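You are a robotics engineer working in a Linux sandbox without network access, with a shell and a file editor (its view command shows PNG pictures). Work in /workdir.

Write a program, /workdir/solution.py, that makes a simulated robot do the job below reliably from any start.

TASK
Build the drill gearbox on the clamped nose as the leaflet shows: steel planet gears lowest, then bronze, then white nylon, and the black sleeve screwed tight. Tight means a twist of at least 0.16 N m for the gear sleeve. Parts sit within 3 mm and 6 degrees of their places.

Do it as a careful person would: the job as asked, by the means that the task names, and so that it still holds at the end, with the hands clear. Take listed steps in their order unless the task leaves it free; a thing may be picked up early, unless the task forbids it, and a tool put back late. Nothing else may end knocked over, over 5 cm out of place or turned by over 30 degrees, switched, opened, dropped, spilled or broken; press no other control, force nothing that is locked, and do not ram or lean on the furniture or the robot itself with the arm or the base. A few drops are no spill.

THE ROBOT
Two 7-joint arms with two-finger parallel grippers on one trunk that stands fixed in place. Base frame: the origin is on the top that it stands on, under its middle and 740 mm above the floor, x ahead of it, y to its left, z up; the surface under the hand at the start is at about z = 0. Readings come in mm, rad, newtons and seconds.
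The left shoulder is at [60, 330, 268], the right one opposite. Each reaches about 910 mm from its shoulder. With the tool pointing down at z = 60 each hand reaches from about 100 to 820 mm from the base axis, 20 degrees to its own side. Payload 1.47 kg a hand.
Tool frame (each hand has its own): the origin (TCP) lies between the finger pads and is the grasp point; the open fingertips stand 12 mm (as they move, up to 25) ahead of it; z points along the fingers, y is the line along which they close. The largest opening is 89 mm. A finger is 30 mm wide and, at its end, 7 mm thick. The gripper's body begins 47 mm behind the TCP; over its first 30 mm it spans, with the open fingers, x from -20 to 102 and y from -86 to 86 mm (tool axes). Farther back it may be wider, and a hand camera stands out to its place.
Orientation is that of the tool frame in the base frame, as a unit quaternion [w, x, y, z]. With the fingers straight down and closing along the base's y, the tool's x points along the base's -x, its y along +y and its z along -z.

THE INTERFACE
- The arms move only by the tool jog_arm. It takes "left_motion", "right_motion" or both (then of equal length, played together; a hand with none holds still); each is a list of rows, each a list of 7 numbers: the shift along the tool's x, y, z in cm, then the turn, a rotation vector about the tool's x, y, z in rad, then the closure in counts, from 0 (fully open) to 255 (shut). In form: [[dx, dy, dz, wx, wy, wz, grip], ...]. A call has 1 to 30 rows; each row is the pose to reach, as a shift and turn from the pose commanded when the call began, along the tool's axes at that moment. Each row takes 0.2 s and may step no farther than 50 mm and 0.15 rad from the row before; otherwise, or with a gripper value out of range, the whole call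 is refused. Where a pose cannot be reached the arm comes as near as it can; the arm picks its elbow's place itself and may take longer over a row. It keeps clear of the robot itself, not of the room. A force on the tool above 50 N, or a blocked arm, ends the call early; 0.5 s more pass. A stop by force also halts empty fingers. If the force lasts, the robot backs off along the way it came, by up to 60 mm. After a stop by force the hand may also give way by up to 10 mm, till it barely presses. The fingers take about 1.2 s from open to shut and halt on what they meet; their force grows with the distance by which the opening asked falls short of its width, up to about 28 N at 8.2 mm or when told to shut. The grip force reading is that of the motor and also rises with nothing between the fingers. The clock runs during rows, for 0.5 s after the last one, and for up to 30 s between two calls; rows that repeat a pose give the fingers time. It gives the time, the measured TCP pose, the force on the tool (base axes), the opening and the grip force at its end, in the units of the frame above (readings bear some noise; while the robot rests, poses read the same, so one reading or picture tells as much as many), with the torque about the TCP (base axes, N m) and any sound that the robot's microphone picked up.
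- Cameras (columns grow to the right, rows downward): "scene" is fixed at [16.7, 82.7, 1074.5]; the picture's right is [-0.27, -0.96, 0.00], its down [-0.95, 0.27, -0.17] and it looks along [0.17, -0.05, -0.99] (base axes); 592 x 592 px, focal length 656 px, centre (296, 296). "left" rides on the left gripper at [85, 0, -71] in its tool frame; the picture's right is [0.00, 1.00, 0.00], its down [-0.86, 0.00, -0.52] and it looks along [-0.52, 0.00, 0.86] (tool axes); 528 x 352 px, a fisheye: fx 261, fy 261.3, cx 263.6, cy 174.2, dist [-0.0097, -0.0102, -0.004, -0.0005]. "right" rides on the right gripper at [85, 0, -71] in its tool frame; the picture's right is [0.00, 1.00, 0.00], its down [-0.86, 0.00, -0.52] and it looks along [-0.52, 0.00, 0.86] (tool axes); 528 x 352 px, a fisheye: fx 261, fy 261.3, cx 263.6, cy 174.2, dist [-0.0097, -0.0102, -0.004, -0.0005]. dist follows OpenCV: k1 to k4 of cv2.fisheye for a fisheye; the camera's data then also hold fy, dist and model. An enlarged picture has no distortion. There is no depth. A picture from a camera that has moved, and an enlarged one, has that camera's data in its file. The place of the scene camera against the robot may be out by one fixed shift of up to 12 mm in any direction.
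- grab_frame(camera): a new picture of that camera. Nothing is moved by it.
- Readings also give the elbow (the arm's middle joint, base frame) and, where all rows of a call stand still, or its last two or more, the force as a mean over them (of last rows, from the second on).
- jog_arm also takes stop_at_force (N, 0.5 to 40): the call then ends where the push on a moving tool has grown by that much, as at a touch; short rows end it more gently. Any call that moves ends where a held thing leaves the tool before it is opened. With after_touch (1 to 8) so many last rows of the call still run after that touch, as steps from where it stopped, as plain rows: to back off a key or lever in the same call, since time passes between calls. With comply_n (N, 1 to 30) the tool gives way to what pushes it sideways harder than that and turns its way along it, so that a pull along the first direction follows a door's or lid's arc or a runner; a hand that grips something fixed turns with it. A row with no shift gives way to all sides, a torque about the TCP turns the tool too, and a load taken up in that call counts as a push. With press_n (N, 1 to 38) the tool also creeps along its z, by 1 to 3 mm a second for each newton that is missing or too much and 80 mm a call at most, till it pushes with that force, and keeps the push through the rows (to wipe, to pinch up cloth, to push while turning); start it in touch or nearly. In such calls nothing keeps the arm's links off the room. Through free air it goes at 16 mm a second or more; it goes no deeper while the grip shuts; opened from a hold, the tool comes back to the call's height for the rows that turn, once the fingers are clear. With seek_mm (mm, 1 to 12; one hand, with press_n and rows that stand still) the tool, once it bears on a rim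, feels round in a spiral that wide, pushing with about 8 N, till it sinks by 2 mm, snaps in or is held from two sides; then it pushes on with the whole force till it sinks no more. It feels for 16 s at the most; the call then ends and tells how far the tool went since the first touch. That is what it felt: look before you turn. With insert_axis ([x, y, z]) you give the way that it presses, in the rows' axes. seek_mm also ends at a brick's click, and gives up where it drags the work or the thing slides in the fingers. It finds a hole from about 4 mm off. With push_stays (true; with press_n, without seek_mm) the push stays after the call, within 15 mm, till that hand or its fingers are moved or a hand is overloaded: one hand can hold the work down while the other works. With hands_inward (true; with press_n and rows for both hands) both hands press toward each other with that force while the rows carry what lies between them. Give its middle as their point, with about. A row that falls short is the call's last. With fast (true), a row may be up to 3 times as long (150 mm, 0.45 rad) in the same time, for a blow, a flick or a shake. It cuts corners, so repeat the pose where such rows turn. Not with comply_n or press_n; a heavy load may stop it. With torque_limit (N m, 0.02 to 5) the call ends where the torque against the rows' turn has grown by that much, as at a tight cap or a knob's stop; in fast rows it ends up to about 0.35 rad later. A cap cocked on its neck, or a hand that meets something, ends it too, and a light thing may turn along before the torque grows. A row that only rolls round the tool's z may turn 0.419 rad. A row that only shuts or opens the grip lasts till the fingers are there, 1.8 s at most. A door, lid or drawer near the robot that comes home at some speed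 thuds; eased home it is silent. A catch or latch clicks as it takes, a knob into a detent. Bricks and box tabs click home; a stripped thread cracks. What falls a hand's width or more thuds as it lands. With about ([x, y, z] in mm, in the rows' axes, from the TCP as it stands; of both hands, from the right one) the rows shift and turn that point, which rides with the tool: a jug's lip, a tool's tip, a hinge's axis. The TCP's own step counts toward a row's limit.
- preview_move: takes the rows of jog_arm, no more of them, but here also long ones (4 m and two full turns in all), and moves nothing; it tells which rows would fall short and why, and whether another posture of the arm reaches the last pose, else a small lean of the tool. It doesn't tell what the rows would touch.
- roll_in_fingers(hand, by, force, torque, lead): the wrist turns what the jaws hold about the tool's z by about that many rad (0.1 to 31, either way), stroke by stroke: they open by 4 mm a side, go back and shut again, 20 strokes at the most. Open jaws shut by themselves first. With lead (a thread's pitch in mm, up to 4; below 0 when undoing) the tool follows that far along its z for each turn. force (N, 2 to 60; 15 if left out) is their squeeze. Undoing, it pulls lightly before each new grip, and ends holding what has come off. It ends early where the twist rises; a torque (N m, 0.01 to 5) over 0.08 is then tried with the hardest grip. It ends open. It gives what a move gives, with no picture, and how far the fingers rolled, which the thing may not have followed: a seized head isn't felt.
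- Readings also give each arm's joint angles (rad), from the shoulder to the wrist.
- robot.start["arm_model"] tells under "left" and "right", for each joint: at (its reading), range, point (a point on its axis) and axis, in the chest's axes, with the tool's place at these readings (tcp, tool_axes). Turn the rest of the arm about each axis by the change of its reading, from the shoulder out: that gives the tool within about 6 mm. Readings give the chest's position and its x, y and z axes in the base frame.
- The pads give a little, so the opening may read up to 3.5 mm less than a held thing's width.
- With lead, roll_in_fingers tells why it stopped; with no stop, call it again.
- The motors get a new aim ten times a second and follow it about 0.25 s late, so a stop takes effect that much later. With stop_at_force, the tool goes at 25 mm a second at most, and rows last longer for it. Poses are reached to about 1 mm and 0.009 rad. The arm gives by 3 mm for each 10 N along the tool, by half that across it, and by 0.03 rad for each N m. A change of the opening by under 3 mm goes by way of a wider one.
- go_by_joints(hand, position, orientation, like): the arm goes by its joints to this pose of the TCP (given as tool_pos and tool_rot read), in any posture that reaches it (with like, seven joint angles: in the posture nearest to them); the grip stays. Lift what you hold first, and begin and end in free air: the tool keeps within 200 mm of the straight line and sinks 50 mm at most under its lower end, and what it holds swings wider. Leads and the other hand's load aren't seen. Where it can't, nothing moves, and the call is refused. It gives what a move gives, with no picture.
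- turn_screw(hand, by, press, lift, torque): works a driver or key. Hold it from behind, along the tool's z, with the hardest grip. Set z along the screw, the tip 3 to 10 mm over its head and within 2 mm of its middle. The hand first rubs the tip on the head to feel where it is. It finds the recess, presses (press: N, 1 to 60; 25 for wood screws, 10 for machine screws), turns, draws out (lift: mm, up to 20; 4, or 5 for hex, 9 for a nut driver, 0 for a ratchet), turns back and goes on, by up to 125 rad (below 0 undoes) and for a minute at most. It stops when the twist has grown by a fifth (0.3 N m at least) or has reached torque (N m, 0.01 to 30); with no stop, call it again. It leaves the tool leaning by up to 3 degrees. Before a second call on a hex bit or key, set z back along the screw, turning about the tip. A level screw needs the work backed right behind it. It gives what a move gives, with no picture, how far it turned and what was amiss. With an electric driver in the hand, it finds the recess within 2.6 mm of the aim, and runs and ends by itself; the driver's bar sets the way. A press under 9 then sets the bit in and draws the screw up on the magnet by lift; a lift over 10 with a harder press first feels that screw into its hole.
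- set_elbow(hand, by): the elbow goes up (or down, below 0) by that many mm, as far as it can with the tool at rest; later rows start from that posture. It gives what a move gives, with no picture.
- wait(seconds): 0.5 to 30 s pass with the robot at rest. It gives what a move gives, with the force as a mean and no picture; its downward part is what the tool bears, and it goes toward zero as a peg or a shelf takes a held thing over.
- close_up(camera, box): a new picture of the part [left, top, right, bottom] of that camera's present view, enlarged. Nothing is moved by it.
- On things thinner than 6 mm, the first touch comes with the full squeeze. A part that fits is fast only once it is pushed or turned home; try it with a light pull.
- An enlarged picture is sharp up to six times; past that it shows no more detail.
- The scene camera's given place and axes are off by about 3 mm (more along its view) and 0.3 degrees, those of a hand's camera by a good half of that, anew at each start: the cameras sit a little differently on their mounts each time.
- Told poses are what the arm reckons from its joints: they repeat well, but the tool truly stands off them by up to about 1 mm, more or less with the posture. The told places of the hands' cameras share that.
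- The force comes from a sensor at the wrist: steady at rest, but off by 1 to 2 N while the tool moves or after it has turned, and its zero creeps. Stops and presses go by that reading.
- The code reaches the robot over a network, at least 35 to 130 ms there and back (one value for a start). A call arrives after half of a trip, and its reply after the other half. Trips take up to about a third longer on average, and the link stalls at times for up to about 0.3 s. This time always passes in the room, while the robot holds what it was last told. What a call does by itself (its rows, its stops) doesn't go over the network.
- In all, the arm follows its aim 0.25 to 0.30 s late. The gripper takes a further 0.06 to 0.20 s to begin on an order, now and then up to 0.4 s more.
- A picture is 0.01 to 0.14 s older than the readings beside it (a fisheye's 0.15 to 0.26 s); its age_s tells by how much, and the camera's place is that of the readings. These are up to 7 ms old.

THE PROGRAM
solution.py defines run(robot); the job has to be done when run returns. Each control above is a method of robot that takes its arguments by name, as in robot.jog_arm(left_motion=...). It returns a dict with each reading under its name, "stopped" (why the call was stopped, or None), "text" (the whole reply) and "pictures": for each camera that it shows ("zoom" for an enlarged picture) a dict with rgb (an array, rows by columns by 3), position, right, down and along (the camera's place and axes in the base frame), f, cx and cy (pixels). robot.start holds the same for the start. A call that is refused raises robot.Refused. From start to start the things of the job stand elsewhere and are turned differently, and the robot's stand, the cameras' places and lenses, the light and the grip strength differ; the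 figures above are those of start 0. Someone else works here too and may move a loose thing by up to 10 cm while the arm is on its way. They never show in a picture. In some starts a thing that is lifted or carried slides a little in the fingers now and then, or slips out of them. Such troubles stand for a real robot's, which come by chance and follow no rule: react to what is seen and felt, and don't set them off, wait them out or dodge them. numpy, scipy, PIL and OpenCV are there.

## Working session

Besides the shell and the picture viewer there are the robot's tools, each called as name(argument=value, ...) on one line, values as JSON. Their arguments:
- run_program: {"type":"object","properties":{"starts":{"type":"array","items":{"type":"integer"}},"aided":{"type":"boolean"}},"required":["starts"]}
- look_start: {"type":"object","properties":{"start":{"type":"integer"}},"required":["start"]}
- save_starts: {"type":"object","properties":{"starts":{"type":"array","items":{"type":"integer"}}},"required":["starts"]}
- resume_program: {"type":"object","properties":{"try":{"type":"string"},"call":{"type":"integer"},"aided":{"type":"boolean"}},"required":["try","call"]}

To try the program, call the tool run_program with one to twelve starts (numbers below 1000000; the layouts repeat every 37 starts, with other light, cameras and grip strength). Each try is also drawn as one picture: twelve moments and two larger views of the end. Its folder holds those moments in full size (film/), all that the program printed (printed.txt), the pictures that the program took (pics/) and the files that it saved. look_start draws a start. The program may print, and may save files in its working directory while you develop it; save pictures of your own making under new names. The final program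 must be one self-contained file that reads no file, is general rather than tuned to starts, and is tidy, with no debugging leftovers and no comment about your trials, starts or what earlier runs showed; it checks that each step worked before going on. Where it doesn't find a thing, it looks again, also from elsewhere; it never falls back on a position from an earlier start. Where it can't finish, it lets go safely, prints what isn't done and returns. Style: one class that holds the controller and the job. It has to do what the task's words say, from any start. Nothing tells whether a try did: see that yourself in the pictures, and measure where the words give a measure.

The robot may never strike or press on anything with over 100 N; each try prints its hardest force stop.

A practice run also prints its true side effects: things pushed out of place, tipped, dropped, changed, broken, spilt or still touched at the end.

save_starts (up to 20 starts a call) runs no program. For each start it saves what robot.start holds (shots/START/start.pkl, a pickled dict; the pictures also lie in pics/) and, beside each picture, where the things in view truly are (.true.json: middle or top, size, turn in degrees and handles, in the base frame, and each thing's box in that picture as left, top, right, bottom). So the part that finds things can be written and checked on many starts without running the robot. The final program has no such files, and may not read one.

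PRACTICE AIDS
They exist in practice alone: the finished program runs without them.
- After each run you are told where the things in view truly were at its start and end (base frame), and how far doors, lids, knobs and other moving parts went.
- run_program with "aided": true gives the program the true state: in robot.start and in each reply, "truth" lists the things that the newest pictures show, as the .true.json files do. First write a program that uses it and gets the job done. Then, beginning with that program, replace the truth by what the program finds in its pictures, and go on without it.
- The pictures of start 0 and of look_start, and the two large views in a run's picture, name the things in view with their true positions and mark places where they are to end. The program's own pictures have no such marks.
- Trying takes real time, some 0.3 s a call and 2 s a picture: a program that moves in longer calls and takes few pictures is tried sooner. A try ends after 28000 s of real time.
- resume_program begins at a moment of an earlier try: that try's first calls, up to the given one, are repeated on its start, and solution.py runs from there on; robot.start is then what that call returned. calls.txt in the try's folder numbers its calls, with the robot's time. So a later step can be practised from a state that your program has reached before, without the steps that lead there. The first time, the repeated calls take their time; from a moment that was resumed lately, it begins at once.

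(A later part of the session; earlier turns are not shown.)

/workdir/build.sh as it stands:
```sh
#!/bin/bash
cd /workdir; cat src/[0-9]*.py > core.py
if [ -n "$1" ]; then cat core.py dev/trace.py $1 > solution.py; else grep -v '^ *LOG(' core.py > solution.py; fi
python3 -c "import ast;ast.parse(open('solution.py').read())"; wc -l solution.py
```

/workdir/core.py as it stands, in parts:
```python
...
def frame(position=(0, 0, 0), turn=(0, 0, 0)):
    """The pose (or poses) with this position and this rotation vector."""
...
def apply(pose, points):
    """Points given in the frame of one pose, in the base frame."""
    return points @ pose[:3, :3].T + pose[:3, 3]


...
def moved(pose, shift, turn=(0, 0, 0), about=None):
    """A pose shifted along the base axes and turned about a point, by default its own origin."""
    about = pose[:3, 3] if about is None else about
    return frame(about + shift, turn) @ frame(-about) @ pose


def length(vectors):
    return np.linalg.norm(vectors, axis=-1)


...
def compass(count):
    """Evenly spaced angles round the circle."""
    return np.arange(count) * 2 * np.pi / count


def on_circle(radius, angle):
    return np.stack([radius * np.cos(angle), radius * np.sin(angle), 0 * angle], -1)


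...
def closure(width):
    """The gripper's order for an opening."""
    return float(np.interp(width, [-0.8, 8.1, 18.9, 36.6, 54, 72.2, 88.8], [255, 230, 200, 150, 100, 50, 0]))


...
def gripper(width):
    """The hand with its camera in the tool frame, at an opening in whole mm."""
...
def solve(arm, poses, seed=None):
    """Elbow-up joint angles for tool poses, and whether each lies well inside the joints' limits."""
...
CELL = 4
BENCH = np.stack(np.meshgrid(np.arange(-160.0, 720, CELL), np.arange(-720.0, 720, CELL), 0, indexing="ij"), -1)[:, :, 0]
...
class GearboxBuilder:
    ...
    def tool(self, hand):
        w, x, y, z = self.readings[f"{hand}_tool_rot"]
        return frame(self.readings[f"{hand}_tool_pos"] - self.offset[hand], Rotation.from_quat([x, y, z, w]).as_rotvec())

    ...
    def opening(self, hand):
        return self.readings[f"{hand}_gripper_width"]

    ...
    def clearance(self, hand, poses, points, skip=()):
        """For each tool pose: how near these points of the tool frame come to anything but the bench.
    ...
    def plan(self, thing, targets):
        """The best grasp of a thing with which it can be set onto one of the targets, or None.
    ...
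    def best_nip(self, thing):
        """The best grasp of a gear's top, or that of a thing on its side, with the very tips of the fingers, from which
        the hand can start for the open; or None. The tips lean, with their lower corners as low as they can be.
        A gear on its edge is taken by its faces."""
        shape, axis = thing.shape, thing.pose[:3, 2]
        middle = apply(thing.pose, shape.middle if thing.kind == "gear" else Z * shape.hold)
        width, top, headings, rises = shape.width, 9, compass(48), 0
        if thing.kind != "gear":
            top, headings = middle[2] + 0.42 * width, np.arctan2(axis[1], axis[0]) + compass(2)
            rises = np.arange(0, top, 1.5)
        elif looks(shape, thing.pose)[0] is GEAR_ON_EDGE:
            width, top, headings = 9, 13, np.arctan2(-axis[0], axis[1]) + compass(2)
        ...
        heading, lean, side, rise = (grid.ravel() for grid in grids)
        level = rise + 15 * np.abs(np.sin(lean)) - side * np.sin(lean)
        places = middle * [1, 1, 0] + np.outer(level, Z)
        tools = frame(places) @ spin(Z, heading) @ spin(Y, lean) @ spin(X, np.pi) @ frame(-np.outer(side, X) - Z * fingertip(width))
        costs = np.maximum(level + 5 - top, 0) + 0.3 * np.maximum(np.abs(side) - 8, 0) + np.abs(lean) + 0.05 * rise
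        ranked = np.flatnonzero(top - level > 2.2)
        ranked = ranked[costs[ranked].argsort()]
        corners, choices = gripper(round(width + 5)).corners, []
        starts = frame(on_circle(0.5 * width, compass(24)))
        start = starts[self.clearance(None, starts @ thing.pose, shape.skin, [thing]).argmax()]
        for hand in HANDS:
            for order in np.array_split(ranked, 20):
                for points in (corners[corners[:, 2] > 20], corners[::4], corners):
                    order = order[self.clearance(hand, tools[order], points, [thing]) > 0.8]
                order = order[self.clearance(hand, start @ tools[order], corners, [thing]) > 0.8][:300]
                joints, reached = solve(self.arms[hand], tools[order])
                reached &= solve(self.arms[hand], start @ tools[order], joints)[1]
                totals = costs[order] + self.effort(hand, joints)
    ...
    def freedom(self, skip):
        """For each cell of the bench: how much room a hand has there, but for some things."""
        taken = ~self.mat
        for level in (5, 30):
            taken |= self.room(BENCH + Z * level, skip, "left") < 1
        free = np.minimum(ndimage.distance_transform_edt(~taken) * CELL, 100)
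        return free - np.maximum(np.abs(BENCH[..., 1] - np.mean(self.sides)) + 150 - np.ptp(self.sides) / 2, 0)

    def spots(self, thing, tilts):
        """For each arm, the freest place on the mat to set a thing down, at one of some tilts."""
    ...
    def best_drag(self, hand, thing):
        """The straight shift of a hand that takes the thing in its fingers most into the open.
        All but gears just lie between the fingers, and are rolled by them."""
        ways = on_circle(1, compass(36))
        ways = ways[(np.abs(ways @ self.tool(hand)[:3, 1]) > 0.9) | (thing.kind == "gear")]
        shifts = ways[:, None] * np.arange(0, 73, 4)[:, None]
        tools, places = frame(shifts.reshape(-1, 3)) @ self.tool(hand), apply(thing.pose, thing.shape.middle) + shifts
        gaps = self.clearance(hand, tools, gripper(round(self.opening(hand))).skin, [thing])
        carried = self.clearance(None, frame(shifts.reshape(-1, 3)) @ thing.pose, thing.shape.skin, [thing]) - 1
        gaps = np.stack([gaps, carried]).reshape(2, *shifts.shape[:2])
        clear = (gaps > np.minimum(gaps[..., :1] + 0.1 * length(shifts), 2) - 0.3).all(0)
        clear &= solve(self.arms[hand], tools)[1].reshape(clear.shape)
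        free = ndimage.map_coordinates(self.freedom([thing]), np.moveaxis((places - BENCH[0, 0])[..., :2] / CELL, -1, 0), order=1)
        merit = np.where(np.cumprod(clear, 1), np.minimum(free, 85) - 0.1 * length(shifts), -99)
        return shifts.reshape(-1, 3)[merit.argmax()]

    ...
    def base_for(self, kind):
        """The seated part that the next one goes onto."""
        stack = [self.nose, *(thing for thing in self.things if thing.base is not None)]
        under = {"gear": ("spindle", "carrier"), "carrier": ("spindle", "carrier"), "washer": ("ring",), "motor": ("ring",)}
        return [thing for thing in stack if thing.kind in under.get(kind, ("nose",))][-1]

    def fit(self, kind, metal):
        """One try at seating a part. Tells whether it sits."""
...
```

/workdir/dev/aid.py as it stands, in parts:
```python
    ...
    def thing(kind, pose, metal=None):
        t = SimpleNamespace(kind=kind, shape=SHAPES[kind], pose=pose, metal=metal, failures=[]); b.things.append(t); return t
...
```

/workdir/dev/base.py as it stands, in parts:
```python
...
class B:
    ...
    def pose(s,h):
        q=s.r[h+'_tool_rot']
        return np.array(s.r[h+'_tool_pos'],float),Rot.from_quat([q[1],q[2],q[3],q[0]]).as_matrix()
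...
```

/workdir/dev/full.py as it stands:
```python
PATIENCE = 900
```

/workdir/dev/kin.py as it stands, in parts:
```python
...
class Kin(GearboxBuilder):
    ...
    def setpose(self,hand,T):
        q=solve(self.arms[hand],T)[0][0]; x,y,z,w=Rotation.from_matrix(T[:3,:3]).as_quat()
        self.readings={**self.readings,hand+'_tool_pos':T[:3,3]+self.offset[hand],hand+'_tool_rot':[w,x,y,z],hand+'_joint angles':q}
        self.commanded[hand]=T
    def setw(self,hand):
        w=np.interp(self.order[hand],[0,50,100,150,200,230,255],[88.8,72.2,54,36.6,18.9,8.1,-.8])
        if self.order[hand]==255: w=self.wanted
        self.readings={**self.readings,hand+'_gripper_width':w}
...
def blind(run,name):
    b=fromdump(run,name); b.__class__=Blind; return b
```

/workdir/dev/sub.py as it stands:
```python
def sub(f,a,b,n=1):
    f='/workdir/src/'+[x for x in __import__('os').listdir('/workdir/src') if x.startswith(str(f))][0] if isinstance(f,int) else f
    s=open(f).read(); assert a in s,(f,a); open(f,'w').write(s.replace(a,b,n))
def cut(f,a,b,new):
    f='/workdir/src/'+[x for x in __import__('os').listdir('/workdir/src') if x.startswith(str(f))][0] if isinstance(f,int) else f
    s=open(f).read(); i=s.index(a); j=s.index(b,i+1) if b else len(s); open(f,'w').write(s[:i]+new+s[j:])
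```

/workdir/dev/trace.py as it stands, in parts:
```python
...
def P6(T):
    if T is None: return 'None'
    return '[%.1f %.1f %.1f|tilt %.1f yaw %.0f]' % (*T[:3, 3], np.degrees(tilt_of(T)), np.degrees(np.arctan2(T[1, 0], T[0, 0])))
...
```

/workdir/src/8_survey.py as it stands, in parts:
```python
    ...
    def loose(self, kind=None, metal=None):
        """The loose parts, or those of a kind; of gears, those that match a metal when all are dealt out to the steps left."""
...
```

View /workdir/runs/070_start113/film.png

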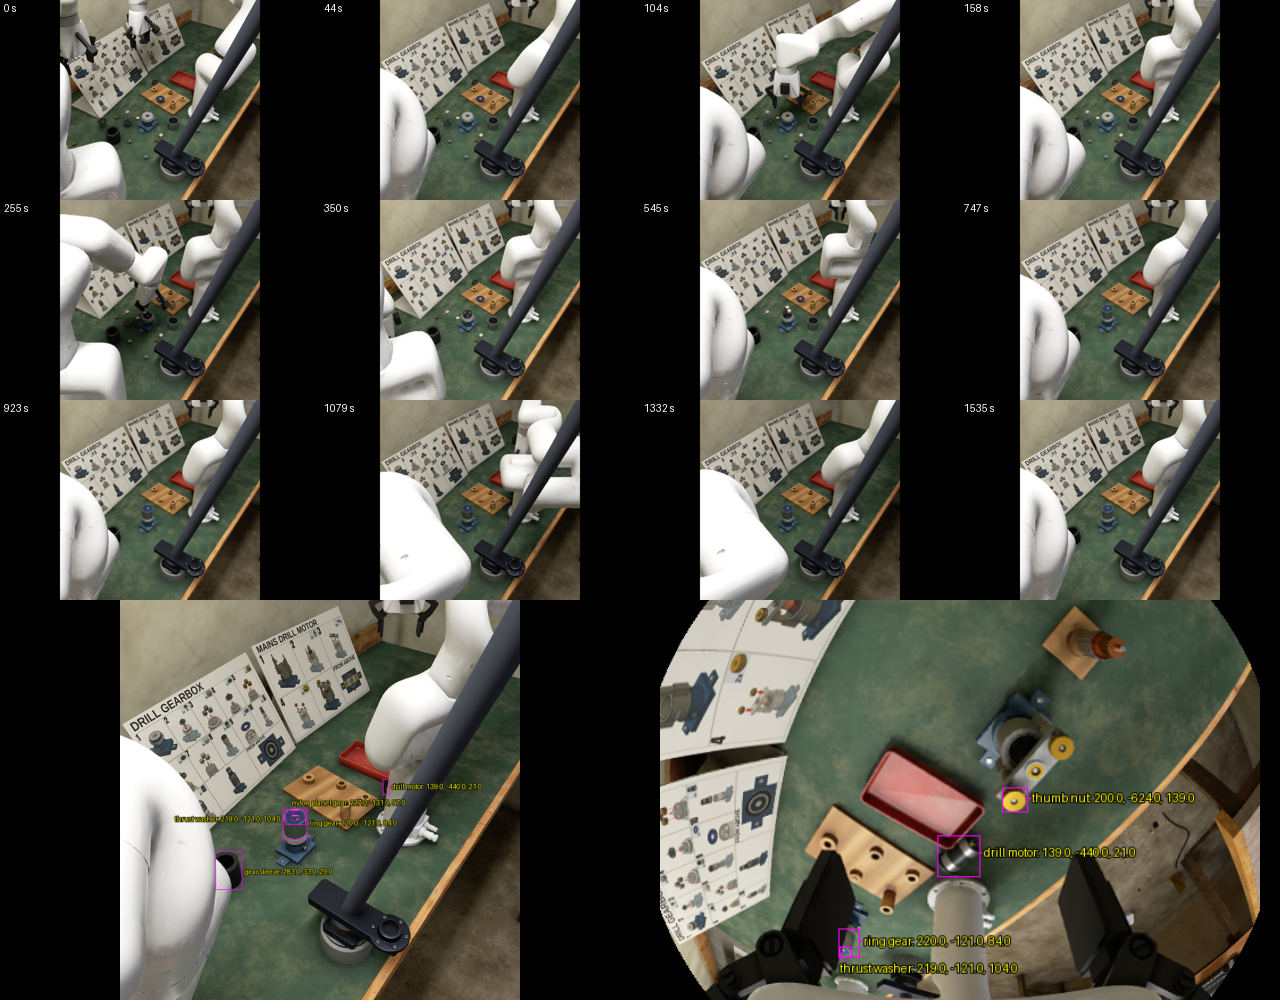

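```bash
cd /workdir; cat src/8_survey.py; cat > dev/z7.py <<'E'
from kin import *
b=blind('070_start113','s14'); print(b.sides, b.arms['right'].limits.round(2).tolist(), P6(b.nose.pose))
for sd in (15,40):
  for sh in (0,14,28):
    b=blind('070_start113','s14'); m=b.loose('motor')[0]; b.sides=[b.sides[0]-sd,b.sides[1]]
    t=[t for t in b.things if t.kind=='tray'][0]; t.pose=moved(t.pose,X*sh)
    seats=b.seats('motor',b.base_for('motor'))
    g=b.plan(m,seats); print(sd,sh,g and (g.hand,P6(g.tool),g.cost))
    if not g:
        for tilts in ((1.67,),):
            g=b.plan(m,b.spots(m,tilts)); print('  aside',tilts,g and (g.hand,P6(g.tool),g.cost))
    if sh==0:
        g=b.best_nip(m); print('  nip',g and (g.hand,P6(g.tool),g.cost))
E
time ./py z7.py
```

```text
    # ------------------------------------------------------------ surveying the bench

    def sweep(self, wanted, closely, bearing=None):
        """Pictures of the wanted cells of the bench: wide ones from above, or close and slanting ones."""
        radius, slant, least = (95, 0.5, 6) if closely else (190, 0, 40)
        wanted, views = wanted.copy(), []
        for spot in cover(wanted, 0.76 * radius, least):
            if (wanted & (length(BENCH - spot) < 0.76 * radius)).sum() >= least:
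                view = self.look(spot + Z * 6, radius, 400 + 60 * slant, slant, bearing=bearing)
                if view:
                    views.append(view)
                    near = wanted & (length(BENCH - spot) < 0.8 * radius)
                    wanted[near] = ~self.shows(view, BENCH[near] + Z * 6, self.things)
        return views

    def open_bench(self):
        """The cells of the bench on which a part may lie."""
        cells = (np.abs(BENCH[..., 0] - 220) < 290) & (np.abs(BENCH[..., 1]) < 576)
        cells[cells] = self.room(BENCH[cells] + Z * 5, self.things) > 4
        return cells

    def chart(self, views):
        """Maps of the bench from views: where it was seen, its colour against the mat's, and where it has sharp edges."""
        cells = BENCH + Z * 6
        offset, colour = np.full(cells.shape[:2], np.inf), np.zeros(cells.shape, np.float32)
        busy = np.zeros(cells.shape[:2], bool)
        for view in views:
            seen = self.shows(view, cells, [thing for thing in self.things if thing.kind != "block"])
            pixels = project(view, cells[seen])
            scale = scale_at(view, cells[seen].mean(0))
            rgb = pick_pixels(cv2.GaussianBlur(view.rgb, (0, 0), 1.5 * scale), pixels)
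            mat = rgb[rgb.argmax(1) == 1, 1]
            busy[seen] |= busy_at(view, cells[seen])
            nearer = length(cells[seen] - view.eye) < offset[seen]
            colour[seen] = np.where(nearer[:, None], rgb / (np.median(mat) if len(mat) else 110), colour[seen])
            offset[seen] = np.minimum(offset[seen], length(cells[seen] - view.eye))
        return offset < np.inf, colour, busy

    def add(self, kind, pose):
        thing = SimpleNamespace(kind=kind, shape=SHAPES[kind], pose=pose, base=None, failures=[], shades=[], moves=0)
        self.things.append(thing)
        if kind in COUNTS:
            self.sides = [min(self.sides[0], pose[1, 3] - 190), max(self.sides[1], pose[1, 3] + 190)]
        return thing

    def find_furniture(self, views):
        """Finds the mat, the leaflets and the tray by their colours. Returns the pose of the wooden block's middle."""
        seen, colour, _ = self.chart(views)
        red, green, blue = np.moveaxis(colour, -1, 0)
        self.mat = pad(hull_of_largest(pad(seen & (green > 1.04 * red) & (green > 1.04 * blue), -1)), -3)

        def votes(mask):
            return np.float32(seen * (2 * mask - 1))

        card = ndimage.binary_closing(colour.min(-1) > 1.35, iterations=4)
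        for score, pose in rectangles(votes(card), (0, 32), (-212, 212), (24, 0, 24), 0.6):
            if score > 0.35 and pose[0, 3] > 250:
                self.add("leaflet", pose @ spin(Y, 0.61))
        for score, pose in rectangles(votes(red > 1.5 * green), (-88, 88), (-52, 52), (12, 12, 12), np.pi / 2)[:1]:
            if score > 0.42:
                self.add("tray", pose)
                self.mat &= (BENCH[..., 1] - pose[1, 3]) * (BENCH[self.mat, 1].mean() - pose[1, 3]) > 0
        return rectangles(votes(wooden(colour) & self.mat), (-109, 109), (-69, 69), (12, 12, 12), np.pi / 2)[0][1]

    def unexplained(self, views):
        """The cells of the mat where views show something that isn't known."""
        return ndimage.binary_opening(self.chart(views)[2], np.ones((3, 3))) & self.mat & self.open_bench()

    def patches(self, view):
        """The patches of a view that show something unknown, each as points in line with its pixels."""
        middle = along_rays(view, view.eye + np.append((np.array(view.rgb.shape[:2]) / 2 - view.centre) / view.f, 1) @ view.axes, 20)
        grid = middle + spread(1.7 * len(view.rgb) / 2 / scale_at(view, middle), 2)
        grid = grid.reshape(round(len(grid) ** 0.5), -1, 3)
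        busy = busy_at(view, grid)
        busy[busy] = self.shows(view, grid[busy], self.things, 2.5)
        busy = ndimage.binary_fill_holes(pad(pad(ndimage.binary_opening(busy, np.ones((2, 2))), 11), -10))
        busy = ndimage.binary_opening(busy, np.ones((4, 4)))
        labels, count = ndimage.label(busy)
        return [grid[labels == k + 1] for k in range(count)]

    def rest(self, view, shape, pose):
        """A pose moved along the line of sight till the shape rests on the bench or on something low.
        A plate that lies aslant on its hidden pins rests on two of them."""
        if shape.folds == 3 and -0.95 < pose[2, 2] < -0.5:
            pose = max(pose @ spin(Z, compass(24) / 3), key=lambda rolled: lowest(rolled, shape.skin))
        points, middle = apply(pose, shape.skin), apply(pose, shape.middle)
        bottom = points[:, 2].min()
        levels = np.linspace(26.4, 0, 54)
        shifts = along_rays(view, middle, middle[2] - bottom + levels) - middle
        feet = points[points[:, 2] < bottom + 1.5].mean(0) * [1, 1, 0] + Z * bottom + shifts
        borne = levels == 0
        for other, place in self.blockers(middle):
            if other.low and other is not shape:
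                borne |= distance(other, place, feet) < 0.25
        return moved(pose, shifts[borne.argmax()])

    def sightings(self, view, kinds, ways):
        """Things of these kinds, lying in these ways, that a view may show: for each the share of its edges seen, kind, pose and view."""
        found = []
        for patch, kind in product(self.patches(view), kinds):
            shape, blockers = SHAPES[kind], self.blockers(patch.mean(0))
            if len(patch) < shape.size ** 2 / 8:
                continue
            for poses in ways(kind)[:None if kind in self.missing() else 2]:
                look = looks(shape, poses[0])[1]
                places = along_rays(view, patch, apply(poses[0], shape.middle)[2]) * [1, 1, 0]
                middle = places.mean(0)
                scores = np.array([scan(view, look, frame(middle) @ pose, places - middle, 1) for pose in poses])
                for _ in range(4 if kind == "gear" else 2):
                    which, where = np.unravel_index(scores.argmax(), scores.shape)
                    if scores[which, where] < 0.42:
                        break
                    scores[:, length(places - places[where]) < shape.size] = 0
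                    guess = self.rest(view, shape, frame(places[where]) @ poses[which])
                    pose, support = locate(view, shape, [guess], spread(1.5, 0.7), [3, 3, 3, 0.06, 0.06, 0.3], blockers)
                    found.append(SimpleNamespace(support=support, kind=kind, pose=pose, view=view))
        view.fields.clear()
        return found

    def missing(self):
        """The kinds of which too few are known. Of the gears, only those count that match a step still to be done."""
        known = [thing.kind for thing in self.things if thing.kind != "gear" or thing.base is not None]
        known += [gear.kind for metal in {metal for _, metal in self.steps if metal} for gear in self.loose("gear", metal)]
        return [kind for kind, count in COUNTS.items() if known.count(kind) < count]

    def recognise(self, views, kinds, least, ways=resting):
        """Adds the parts that views show with more than a least share of their edges, the surest first.
        Returns the other sightings that may be true, not being in line with a known part."""
        found, doubtful = [sighting for view in views if kinds for sighting in self.sightings(view, kinds, ways)], []
        for sighting in sorted(found, key=lambda sighting: -sighting.support - SHAPES[sighting.kind].size / 150):
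            sighting.pose = self.rest(sighting.view, SHAPES[sighting.kind], sighting.pose)
            if sighting.support > 0.5 and self.is_new(sighting):
                if sighting.support > least + 0.08 * (sighting.kind not in self.missing()):
                    self.add(sighting.kind, sighting.pose)
                    LOG('FOUND', sighting.kind, P6(sighting.pose), '%.2f' % sighting.support, least, sighting.view.n)
                    continue
                behind = along_rays(sighting.view, apply(sighting.pose, SHAPES[sighting.kind].skin), 1)
                if self.shows(sighting.view, behind, self.loose(), 1.5).mean() > 0.4:
                    doubtful.append(sighting)
        return doubtful

    def is_new(self, sighting):
        """Whether a sighting is in plain view, in a place where no known thing is, and isn't just wood."""
        shape, pose = SHAPES[sighting.kind], sighting.pose
        points = apply(pose, shape.skin)
        twin = any(length(apply(pose, shape.middle) - apply(place, other.middle)) < 11 for other, place in self.blockers(pose[:3, 3], [self.block]))
        seen = self.shows(sighting.view, points, self.things, 0)
        if twin or (self.room(points) < -2).mean() > 0.08 or seen.mean() < 0.45:
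            return False
        within = 0.85 * points[seen] + 0.15 * apply(pose, shape.middle)
        return sighting.kind == "gear" or wooden(pick_pixels(sighting.view.rgb, project(sighting.view, within))).mean() < 0.6

    def confirm(self, sightings, ways=resting):
        """Looks from near by at doubtful sightings of missing parts, and adds what is surely there or seen again.
        A part that leans can be mistaken in so many ways that it has to be seen again, and from another side."""
        visited = []
        for sighting in sightings:
            middle = apply(sighting.pose, SHAPES[sighting.kind].middle)
            if len(visited) < 5 and sighting.kind in self.missing() and all(length(middle - at) > 20 for at in visited) and self.is_new(sighting):
                visited.append(middle)
                LOG('CONFIRM', sighting.kind, P6(sighting.pose), '%.2f' % sighting.support, sighting.view.n)
                aside = np.angle((sighting.view.eye - middle) @ [1, 1j, 0]) + np.sign(np.sin(self.bearing))
                bearing, sure, least = (aside, 1, 0.74) if ways is propped else (None, 0.77, 0.65)
                view = self.look(middle, SHAPES[sighting.kind].size + 30, 230, 0.5, bearing=bearing)
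                for again in self.recognise([view] if view else [], self.missing(), sure, ways):
                    agreed = again.kind == sighting.kind and length(apply(again.pose, SHAPES[again.kind].middle) - middle) < 10
                    if agreed and again.support > least and self.is_new(again):
                        self.add(again.kind, again.pose)
                        LOG('FOUND', again.kind, P6(again.pose), '%.2f' % again.support, least, again.view.n)

    def strike_off(self, views):
        """Forgets the loose things in whose place a view shows a bare surface."""
        for view, thing in product(views, self.loose()):
            points = apply(thing.pose, thing.shape.skin)
            seen = self.shows(view, points, [other for other in self.things if other is not thing], 2)
            if seen.mean() > 0.6 and busy_at(view, points[seen]).mean() < 0.1:
                LOG('GONE', thing.kind, P6(thing.pose), view.n)
                self.forget(thing)

    def note_shade(self, view, gear, pose):
        """Notes how yellow and how light a gear's flank is against the mat. Faces may glare; steel flanks mirror the mat."""
        pixels = view.rgb[::4, ::4].reshape(-1, 3)
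        mat = pixels[pixels[:, 1] > 1.04 * pixels[:, [0, 2]].max(1)]
        outward = np.tile(on_circle(1, compass(90)), (3, 1))
        points = apply(pose, 7.2 * outward + np.outer(np.repeat([2.5, 4, 5.5], 90), Z))
        facing = outward @ pose[:3, :3].T @ unit(view.eye - pose[:3, 3])
        seen = (facing > 0.7 * facing.max()) & self.shows(view, points, [thing for thing in self.things if thing is not gear], 0.5)
        if seen.sum() > 20 and facing.max() > 0.25 and len(mat) > len(pixels) / 10:
            red, green, blue = np.median(pick_pixels(view.rgb, project(view, points[seen])), 0) / np.median(mat, 0) + 0.01
            gear.shades.append([0.35 - blue / red, np.log(red) + 3 * np.log(red / green) + 0.1, facing.max() ** 2])

    def loose(self, kind=None, metal=None):
        """The loose parts, or those of a kind; of gears, those that match a metal when all are dealt out to the steps left."""
        things = [thing for thing in self.things if thing.kind in ([kind] if kind else COUNTS) and thing.base is None]
        if metal is None or not things:
            return things
        metals = [wanted for _, wanted in self.steps if wanted]
        shades = [np.array([[0, 0, 1e-3], *gear.shades]) for gear in things]
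        yellow, light = np.transpose([np.average(shade[:, :2], 0, shade[:, 2]) for shade in shades])
        costs = {"steel": np.clip(light, -1.5, 1), "nylon": -np.clip(light, -1.5, 1), "bronze": -12 * yellow}
        gears, places = linear_sum_assignment(np.transpose([costs[wanted] for wanted in metals]))
        return [things[gear] for gear, place in zip(gears, places) if metals[place] == metal and costs[metal][gear] < 0.1]

    def find_nose(self, views):
        """Finds the nose, and the clamp round it. Tells whether it did."""
        found = [sighting for view in views for sighting in self.sightings(view, ["nose"], upright) if sighting.support > 0.6]
        if not found:
            return False
        best = max(found, key=lambda sighting: sighting.support)
        self.nose = self.add("nose", frame(self.rest(best.view, SHAPES["nose"], best.pose)[:3, 3] * [1, 1, 0]))
        turned = self.nose.pose @ spin(Z, compass(72) / 2)
        self.clamp = self.add("clamp", best_match(best.view, SHAPES["clamp"], turned, spread(2, 1), 1)[0])
        self.clamp.pose[:3, 3] = self.nose.pose[:3, 3]
        return True

    def find_block(self, views, middle):
        """Finds the wooden block about the pose of its middle, which may be half a turn out."""
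        shape, shifts = SHAPES["block"], spread(45, 3)
        poses = middle @ spin(Z, np.add.outer([0, np.pi], np.arange(-0.1, 0.11, 0.025)).ravel()) @ frame(Y * 40)
        views = [view for view in views if in_picture(view, project(view, apply(poses[0], shape.skin))).mean() > 0.3]
        scores = np.array([sum(scan(view, shape, pose, shifts, 2) for view in views) for pose in poses])
        which, where = np.unravel_index(scores.argmax(), scores.shape)
        pose, support = refine(views, shape, moved(poses[which], shifts[where]), [4, 4, 0.1, 0.001, 0.001, 0.05], (5, 3, 2.5))
        LOG('FOUND block', P6(pose), '%.2f' % support)
        self.block = self.add("block", pose)

    def examine(self, views):
        """Adds the missing parts that close views show, and notes the gears' shades."""
        self.recognise(views, self.missing(), 0.85, upright)
        self.confirm(self.recognise(views, self.missing(), 0.77))
        for view in views:
            for gear in (gear for gear in self.loose("gear") if in_picture(view, project(view, gear.pose[:3, 3]), 30)):
                pose, support = locate(view, gear.shape, [gear.pose], spread(4, 1), [3, 3, 1, 0.02, 0.02, 0.3], self.blockers(gear.pose[:3, 3], [gear]))
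                if support > 0.55:
                    self.note_shade(view, gear, pose)
            view.fields.clear()

    def survey(self):
        """Finds the furniture, the nose and the parts, and brings both arms' cameras to agree. Tells that it did."""
        self.things, self.floor, self.sides = [], ABOVE_ALL, [-np.inf, np.inf]
        self.bearing += 2.4
        for hand in sorted(HANDS, key=lambda hand: self.way_to(hand, parking(self.arms[hand], SWINGS[0])) is None):
            self.park(hand)
        views = self.sweep(self.open_bench(), False)
        block = self.find_furniture(views)
        if not self.find_nose(views):
            views += self.sweep(self.open_bench(), False, self.bearing)
            if not self.find_nose(views):
                raise Setback("the nose isn't to be seen")
        self.floor, self.sides = ABOVE_PARTS, [self.nose.pose[1, 3] - 330, self.nose.pose[1, 3] + 330]
        shifts = {hand: self.calibrate(hand) for hand in sorted(HANDS, key=lambda hand: hand not in self.working)}
        common = np.mean(list(shifts.values()), 0)
        self.nose.pose, self.clamp.pose = moved(self.nose.pose, common), moved(self.clamp.pose, common)
        for hand in HANDS:
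            self.offset[hand] = shifts[hand] - common
            self.commanded[hand] = moved(self.commanded[hand], -self.offset[hand])
        closer = self.sweep(self.unexplained(views), True)
        self.find_block(views + closer, block)
        self.examine(closer)
        if self.missing():
            self.look_again(views + self.sweep(self.open_bench() & self.mat & ~self.chart(views)[0], False))
        return True

    def look_again(self, views):
        """Looks closely, from a new side, at what wide views leave unexplained. What is missing then may lean on something."""
        self.bearing += 2.4
        self.strike_off(views)
        closer = self.sweep(self.unexplained(views), True, self.bearing)
        self.examine(closer)
        self.confirm(self.recognise(closer, self.missing(), 1, propped), propped)

    def search(self, kind):
        """Looks for missing parts of a kind: about the places where things last were, then all over the mat.
        What wide views can't show, hard by other things, is looked at closely."""
        near = np.any([length(BENCH - place * [1, 1, 0]) < 135 for place in self.traces[-3:]] or [~self.mat], 0)
        for cells in (near, self.mat):
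            if kind in self.missing():
                cells = cells & self.mat & self.open_bench()
                views = self.sweep(cells, False)
                self.look_again(views)
                if kind in self.missing():
                    self.examine(self.sweep(cells & ~self.chart(views)[0], True, self.bearing))

[np.float64(-593.3492667320023), np.float64(339.54518870361005)] [[-3.05, 3.05], [-2.02, 2.06], [-3.05, 3.05], [-0.05, 3.16], [-3.05, 3.05], [-1.66, 3.11], [-3.05, 3.05]] [219.41 -119.61 0.00|tilt 0.0 yaw 0.0]
15 0 None
  aside (1.67,) None
  nip ('right', '[136.39 -454.50 56.72|tilt 157.1 yaw -99.6]', np.float64(2.846587093529248))
15 14 None
  aside (1.67,) None
15 28 None
  aside (1.67,) ('right', '[141.81 -447.01 36.77|tilt 154.7 yaw 76.3]', np.float64(2.865805220222521))
40 0 None
  aside (1.67,) None
  nip ('right', '[136.24 -455.41 56.72|tilt 157.1 yaw -99.6]', np.float64(2.8439254374548613))
40 14 None
  aside (1.67,) ('right', '[134.65 -464.86 30.33|tilt 159.6 yaw -99.6]', np.float64(2.6443286168715763))
40 28 None
  aside (1.67,) ('right', '[135.97 -457.01 33.29|tilt 159.6 yaw -99.6]', np.float64(1.7179045843142042))
real	0m45.532s
user	0m37.307s
sys	0m0.233s
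```

```bash
cd /workdir; cat > dev/ed.py <<'E'
from sub import *
sub(7,"""        starts = frame(on_circle(0.5 * width, compass(24)))
""","""        starts = frame(on_circle(0.5 * width * (thing.kind != "gear"), compass(24)))
""")
sub(7,'''"""The best grasp of a gear's top, or that of a thing on its side, with the very tips of the fingers, from which
        the hand can start for the open; or None. The tips lean, with their lower corners as low as they can be.
        A gear on its edge is taken by its faces."""''','''"""The best grasp of a gear's top, or that of a thing on its side, with the very tips of the fingers; or None.
        The tips lean, with their lower corners as low as they can be. A gear on its edge is taken by its faces,
        and a larger thing so that the hand can start for the open with it."""''')
sub(8,"pose[1, 3] - 190), max(self.sides[1], pose[1, 3] + 190)","pose[1, 3] - 205), max(self.sides[1], pose[1, 3] + 205)")
E
./py ed.py; sed -i 's/PATIENCE = 900/PATIENCE = 600/' dev/full.py; cat dev/full.py; ./build.sh dev/full.py; cat > dev/z7.py <<'E'
from kin import *
b=blind('070_start113','s14'); m=b.loose('motor')[0]; b.sides=[b.sides[0]-15,b.sides[1]]
for i in range(4):
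    p=P6(m.pose)
    try: r=b.fit('motor',None)
    except Setback as e: r=e
    print(i,p,'->',P6(m.pose),r)
    if r is True: break
E
time ./py z7.py 2>&1 | tail -20
```

```text
PATIENCE = 600
2169 solution.py
0 [145.02 -403.35 25.55|tilt 95.4 yaw 72.9] -> [145.02 -403.35 25.55|tilt 95.4 yaw 72.9] False
1 [145.02 -403.35 25.55|tilt 95.4 yaw 72.9] -> [145.02 -403.35 25.55|tilt 95.4 yaw 72.9] False
2 [145.02 -403.35 25.55|tilt 95.4 yaw 72.9] -> [145.02 -403.35 25.55|tilt 95.4 yaw 72.9] False
3 [145.02 -403.35 25.55|tilt 95.4 yaw 72.9] -> [145.02 -403.35 25.55|tilt 95.4 yaw 72.9] False
real	1m35.754s
user	1m25.683s
sys	0m0.236s
```

```bash
cd /workdir; cat > dev/z7.py <<'E'
from kin import *
b=blind('070_start113','s14'); m=b.loose('motor')[0]; b.sides=[b.sides[0]-15,b.sides[1]]
g=b.best_nip(m); print(g.hand,P6(g.tool),g.opening)
b.setpose(g.hand,g.tool); b.order[g.hand]=closure(36); b.setw(g.hand); self=b; hand=g.hand; thing=m
ways = on_circle(1, compass(36))
ways = ways[(np.abs(ways @ self.tool(hand)[:3, 1]) > 0.9) | (thing.kind == "gear")]
shifts = ways[:, None] * np.arange(0, 73, 4)[:, None]
tools, places = frame(shifts.reshape(-1, 3)) @ self.tool(hand), apply(thing.pose, thing.shape.middle) + shifts
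gaps = self.clearance(hand, tools, gripper(round(self.opening(hand))).skin, [thing]).reshape(shifts.shape[:2])
carried = (self.clearance(None, frame(shifts.reshape(-1, 3)) @ thing.pose, thing.shape.skin, [thing]) - 1).reshape(shifts.shape[:2])
q,ok=solve(self.arms[hand], tools); ok=ok.reshape(shifts.shape[:2]); q=q.reshape(*shifts.shape[:2],7)
free = ndimage.map_coordinates(self.freedom([thing]), np.moveaxis((places - BENCH[0, 0])[..., :2] / CELL, -1, 0), order=1)
for i in range(len(ways)):
    if ways[i,0]<0: print(ways[i].round(2),'\n gaps',gaps[i].round(),'\n carr',carried[i].round(),'\n ok',ok[i]*1,'\n q4',q[i,:,3].round(2),'\n free',free[i].round())
E
time ./py z7.py 2>&1 | tail -40
```

```text
right [136.39 -454.50 56.72|tilt 157.1 yaw -99.6] 47.0
[-0.87  0.5   0.  ] 
 gaps [ 0.  0.  3.  6.  9. 13. 16. 19. 18. 16. 14. 12. 10.  8.  7.  5.  4.  1. -2.] 
 carr [ -0.   3.   7.  10.  14.  16.  13.  10.   7.   4.   2.  -1.  -3.  -5.  -5.  -5.  -5.  -8. -11.] 
 ok [1 1 1 1 1 0 0 0 0 0 0 0 0 0 0 0 0 0 0] 
 q4 [3.06 3.07 3.08 3.09 3.1  3.1  3.11 3.12 3.13 3.14 3.14 3.15 3.16 3.17 3.17 3.18 3.19 3.19 3.2 ] 
 free [22. 25. 29. 33. 37. 41. 43. 40. 37. 34. 31. 28. 25. 23. 21. 19. 17. 15. 13.]
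[-0.94  0.34  0.  ] 
 gaps [ 0.  0.  4.  7. 10. 14. 17. 21. 23. 21. 20. 19. 18. 17. 16. 14. 12. 10.  7.] 
 carr [-0.  3.  7. 11. 15. 18. 15. 12. 10.  7.  5.  3.  1. -1. -2. -5. -5. -5. -5.] 
 ok [1 1 1 1 1 1 0 0 0 0 0 0 0 0 0 0 0 0 0] 
 q4 [3.06 3.07 3.07 3.08 3.09 3.09 3.1  3.11 3.11 3.12 3.13 3.13 3.14 3.14 3.15 3.15 3.15 3.16 3.16] 
 free [22. 26. 29. 33. 37. 41. 45. 44. 41. 39. 36. 34. 32. 31. 29. 28. 27. 25. 24.]
[-0.98  0.17  0.  ] 
 gaps [ 0.  0.  4.  7. 11. 15. 18. 22. 25. 25. 26. 26. 26. 26. 25. 23. 22. 20. 19.] 
 carr [-0.  3.  7. 11. 15. 19. 18. 16. 14. 12. 10.  9.  7.  6.  5.  4.  3.  2.  2.] 
 ok [1 1 1 1 1 1 1 1 1 0 0 0 0 0 0 0 0 0 0] 
 q4 [3.06 3.06 3.07 3.07 3.08 3.08 3.09 3.09 3.1  3.1  3.1  3.11 3.11 3.11 3.12 3.12 3.12 3.12 3.12] 
 free [22. 26. 30. 34. 38. 42. 45. 48. 46. 44. 42. 41. 40. 40. 39. 38. 38. 37. 36.]
[-1.  0.  0.] 
 gaps [ 0.  0.  4.  8. 11. 15. 19. 19. 19. 19. 19. 19. 19. 19. 19. 19. 19. 19. 19.] 
 carr [-0.  3.  7. 11. 15. 19. 22. 20. 19. 18. 17. 16. 15. 14. 13. 13. 13. 13. 13.] 
 ok [1 1 1 1 1 1 1 1 1 1 1 1 1 1 1 1 1 1 1] 
 q4 [3.06 3.06 3.07 3.07 3.07 3.07 3.08 3.08 3.08 3.08 3.08 3.08 3.08 3.08 3.08 3.08 3.08 3.08 3.08] 
 free [22. 26. 30. 33. 37. 41. 45. 49. 51. 50. 49. 49. 49. 49. 49. 49. 49. 49. 49.]
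[-0.98 -0.17  0.  ] 
 gaps [ 0.  0.  4.  7. 11. 15. 15. 14. 13. 13. 12. 11. 11. 10.  9.  9.  8.  7.  7.] 
 carr [-0.  3.  7. 10. 14. 18. 21. 23. 24. 24. 24. 23. 23. 23. 22. 21. 22. 23. 23.] 
 ok [1 1 1 1 1 1 1 1 1 1 1 1 1 1 1 1 1 1 1] 
 q4 [3.06 3.06 3.06 3.06 3.06 3.06 3.06 3.06 3.06 3.06 3.06 3.06 3.06 3.05 3.05 3.05 3.05 3.05 3.04] 
 free [22. 25. 29. 33. 37. 41. 45. 49. 50. 49. 48. 48. 47. 46. 46. 45. 44. 44. 43.]
real	0m14.950s
user	0m14.108s
sys	0m0.103s
```

```bash
cd /workdir; cat > dev/ed.py <<'E'
from sub import *
sub(9,"np.minimum(gaps[..., :1] + 0.1 * length(shifts), 2) - 0.3)","np.minimum(gaps[..., :1] + 0.1 * length(shifts), 2) - 0.6)")
E
./py ed.py; ./build.sh dev/full.py; cat > dev/z7.py <<'E'
from kin import *
b=blind('070_start113','s14'); m=b.loose('motor')[0]; b.sides=[b.sides[0]-15,b.sides[1]]
for i in range(5):
    p=P6(m.pose)
    try: r=b.fit('motor',None)
    except Setback as e: r=e
    print(i,p,'->',P6(m.pose),r,flush=True)
    if r is True: break
E
time ./py z7.py 2>&1 | tail -20
```

```text
2169 solution.py
0 [145.02 -403.35 25.55|tilt 95.4 yaw 72.9] -> [113.02 -403.35 25.55|tilt 95.4 yaw 72.9] False
1 [113.02 -403.35 25.55|tilt 95.4 yaw 72.9] -> [156.00 8.00 23.57|tilt 95.4 yaw 107.9] False
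insert motor release -2.0 height -2.00 [31.80 -0.00 38.30|tilt 120.0 yaw 150.6]
2 [156.00 8.00 23.57|tilt 95.4 yaw 107.9] -> [219.09 -120.44 95.00|tilt 0.0 yaw -120.0] True
real	0m38.442s
user	0m36.833s
sys	0m0.156s
```

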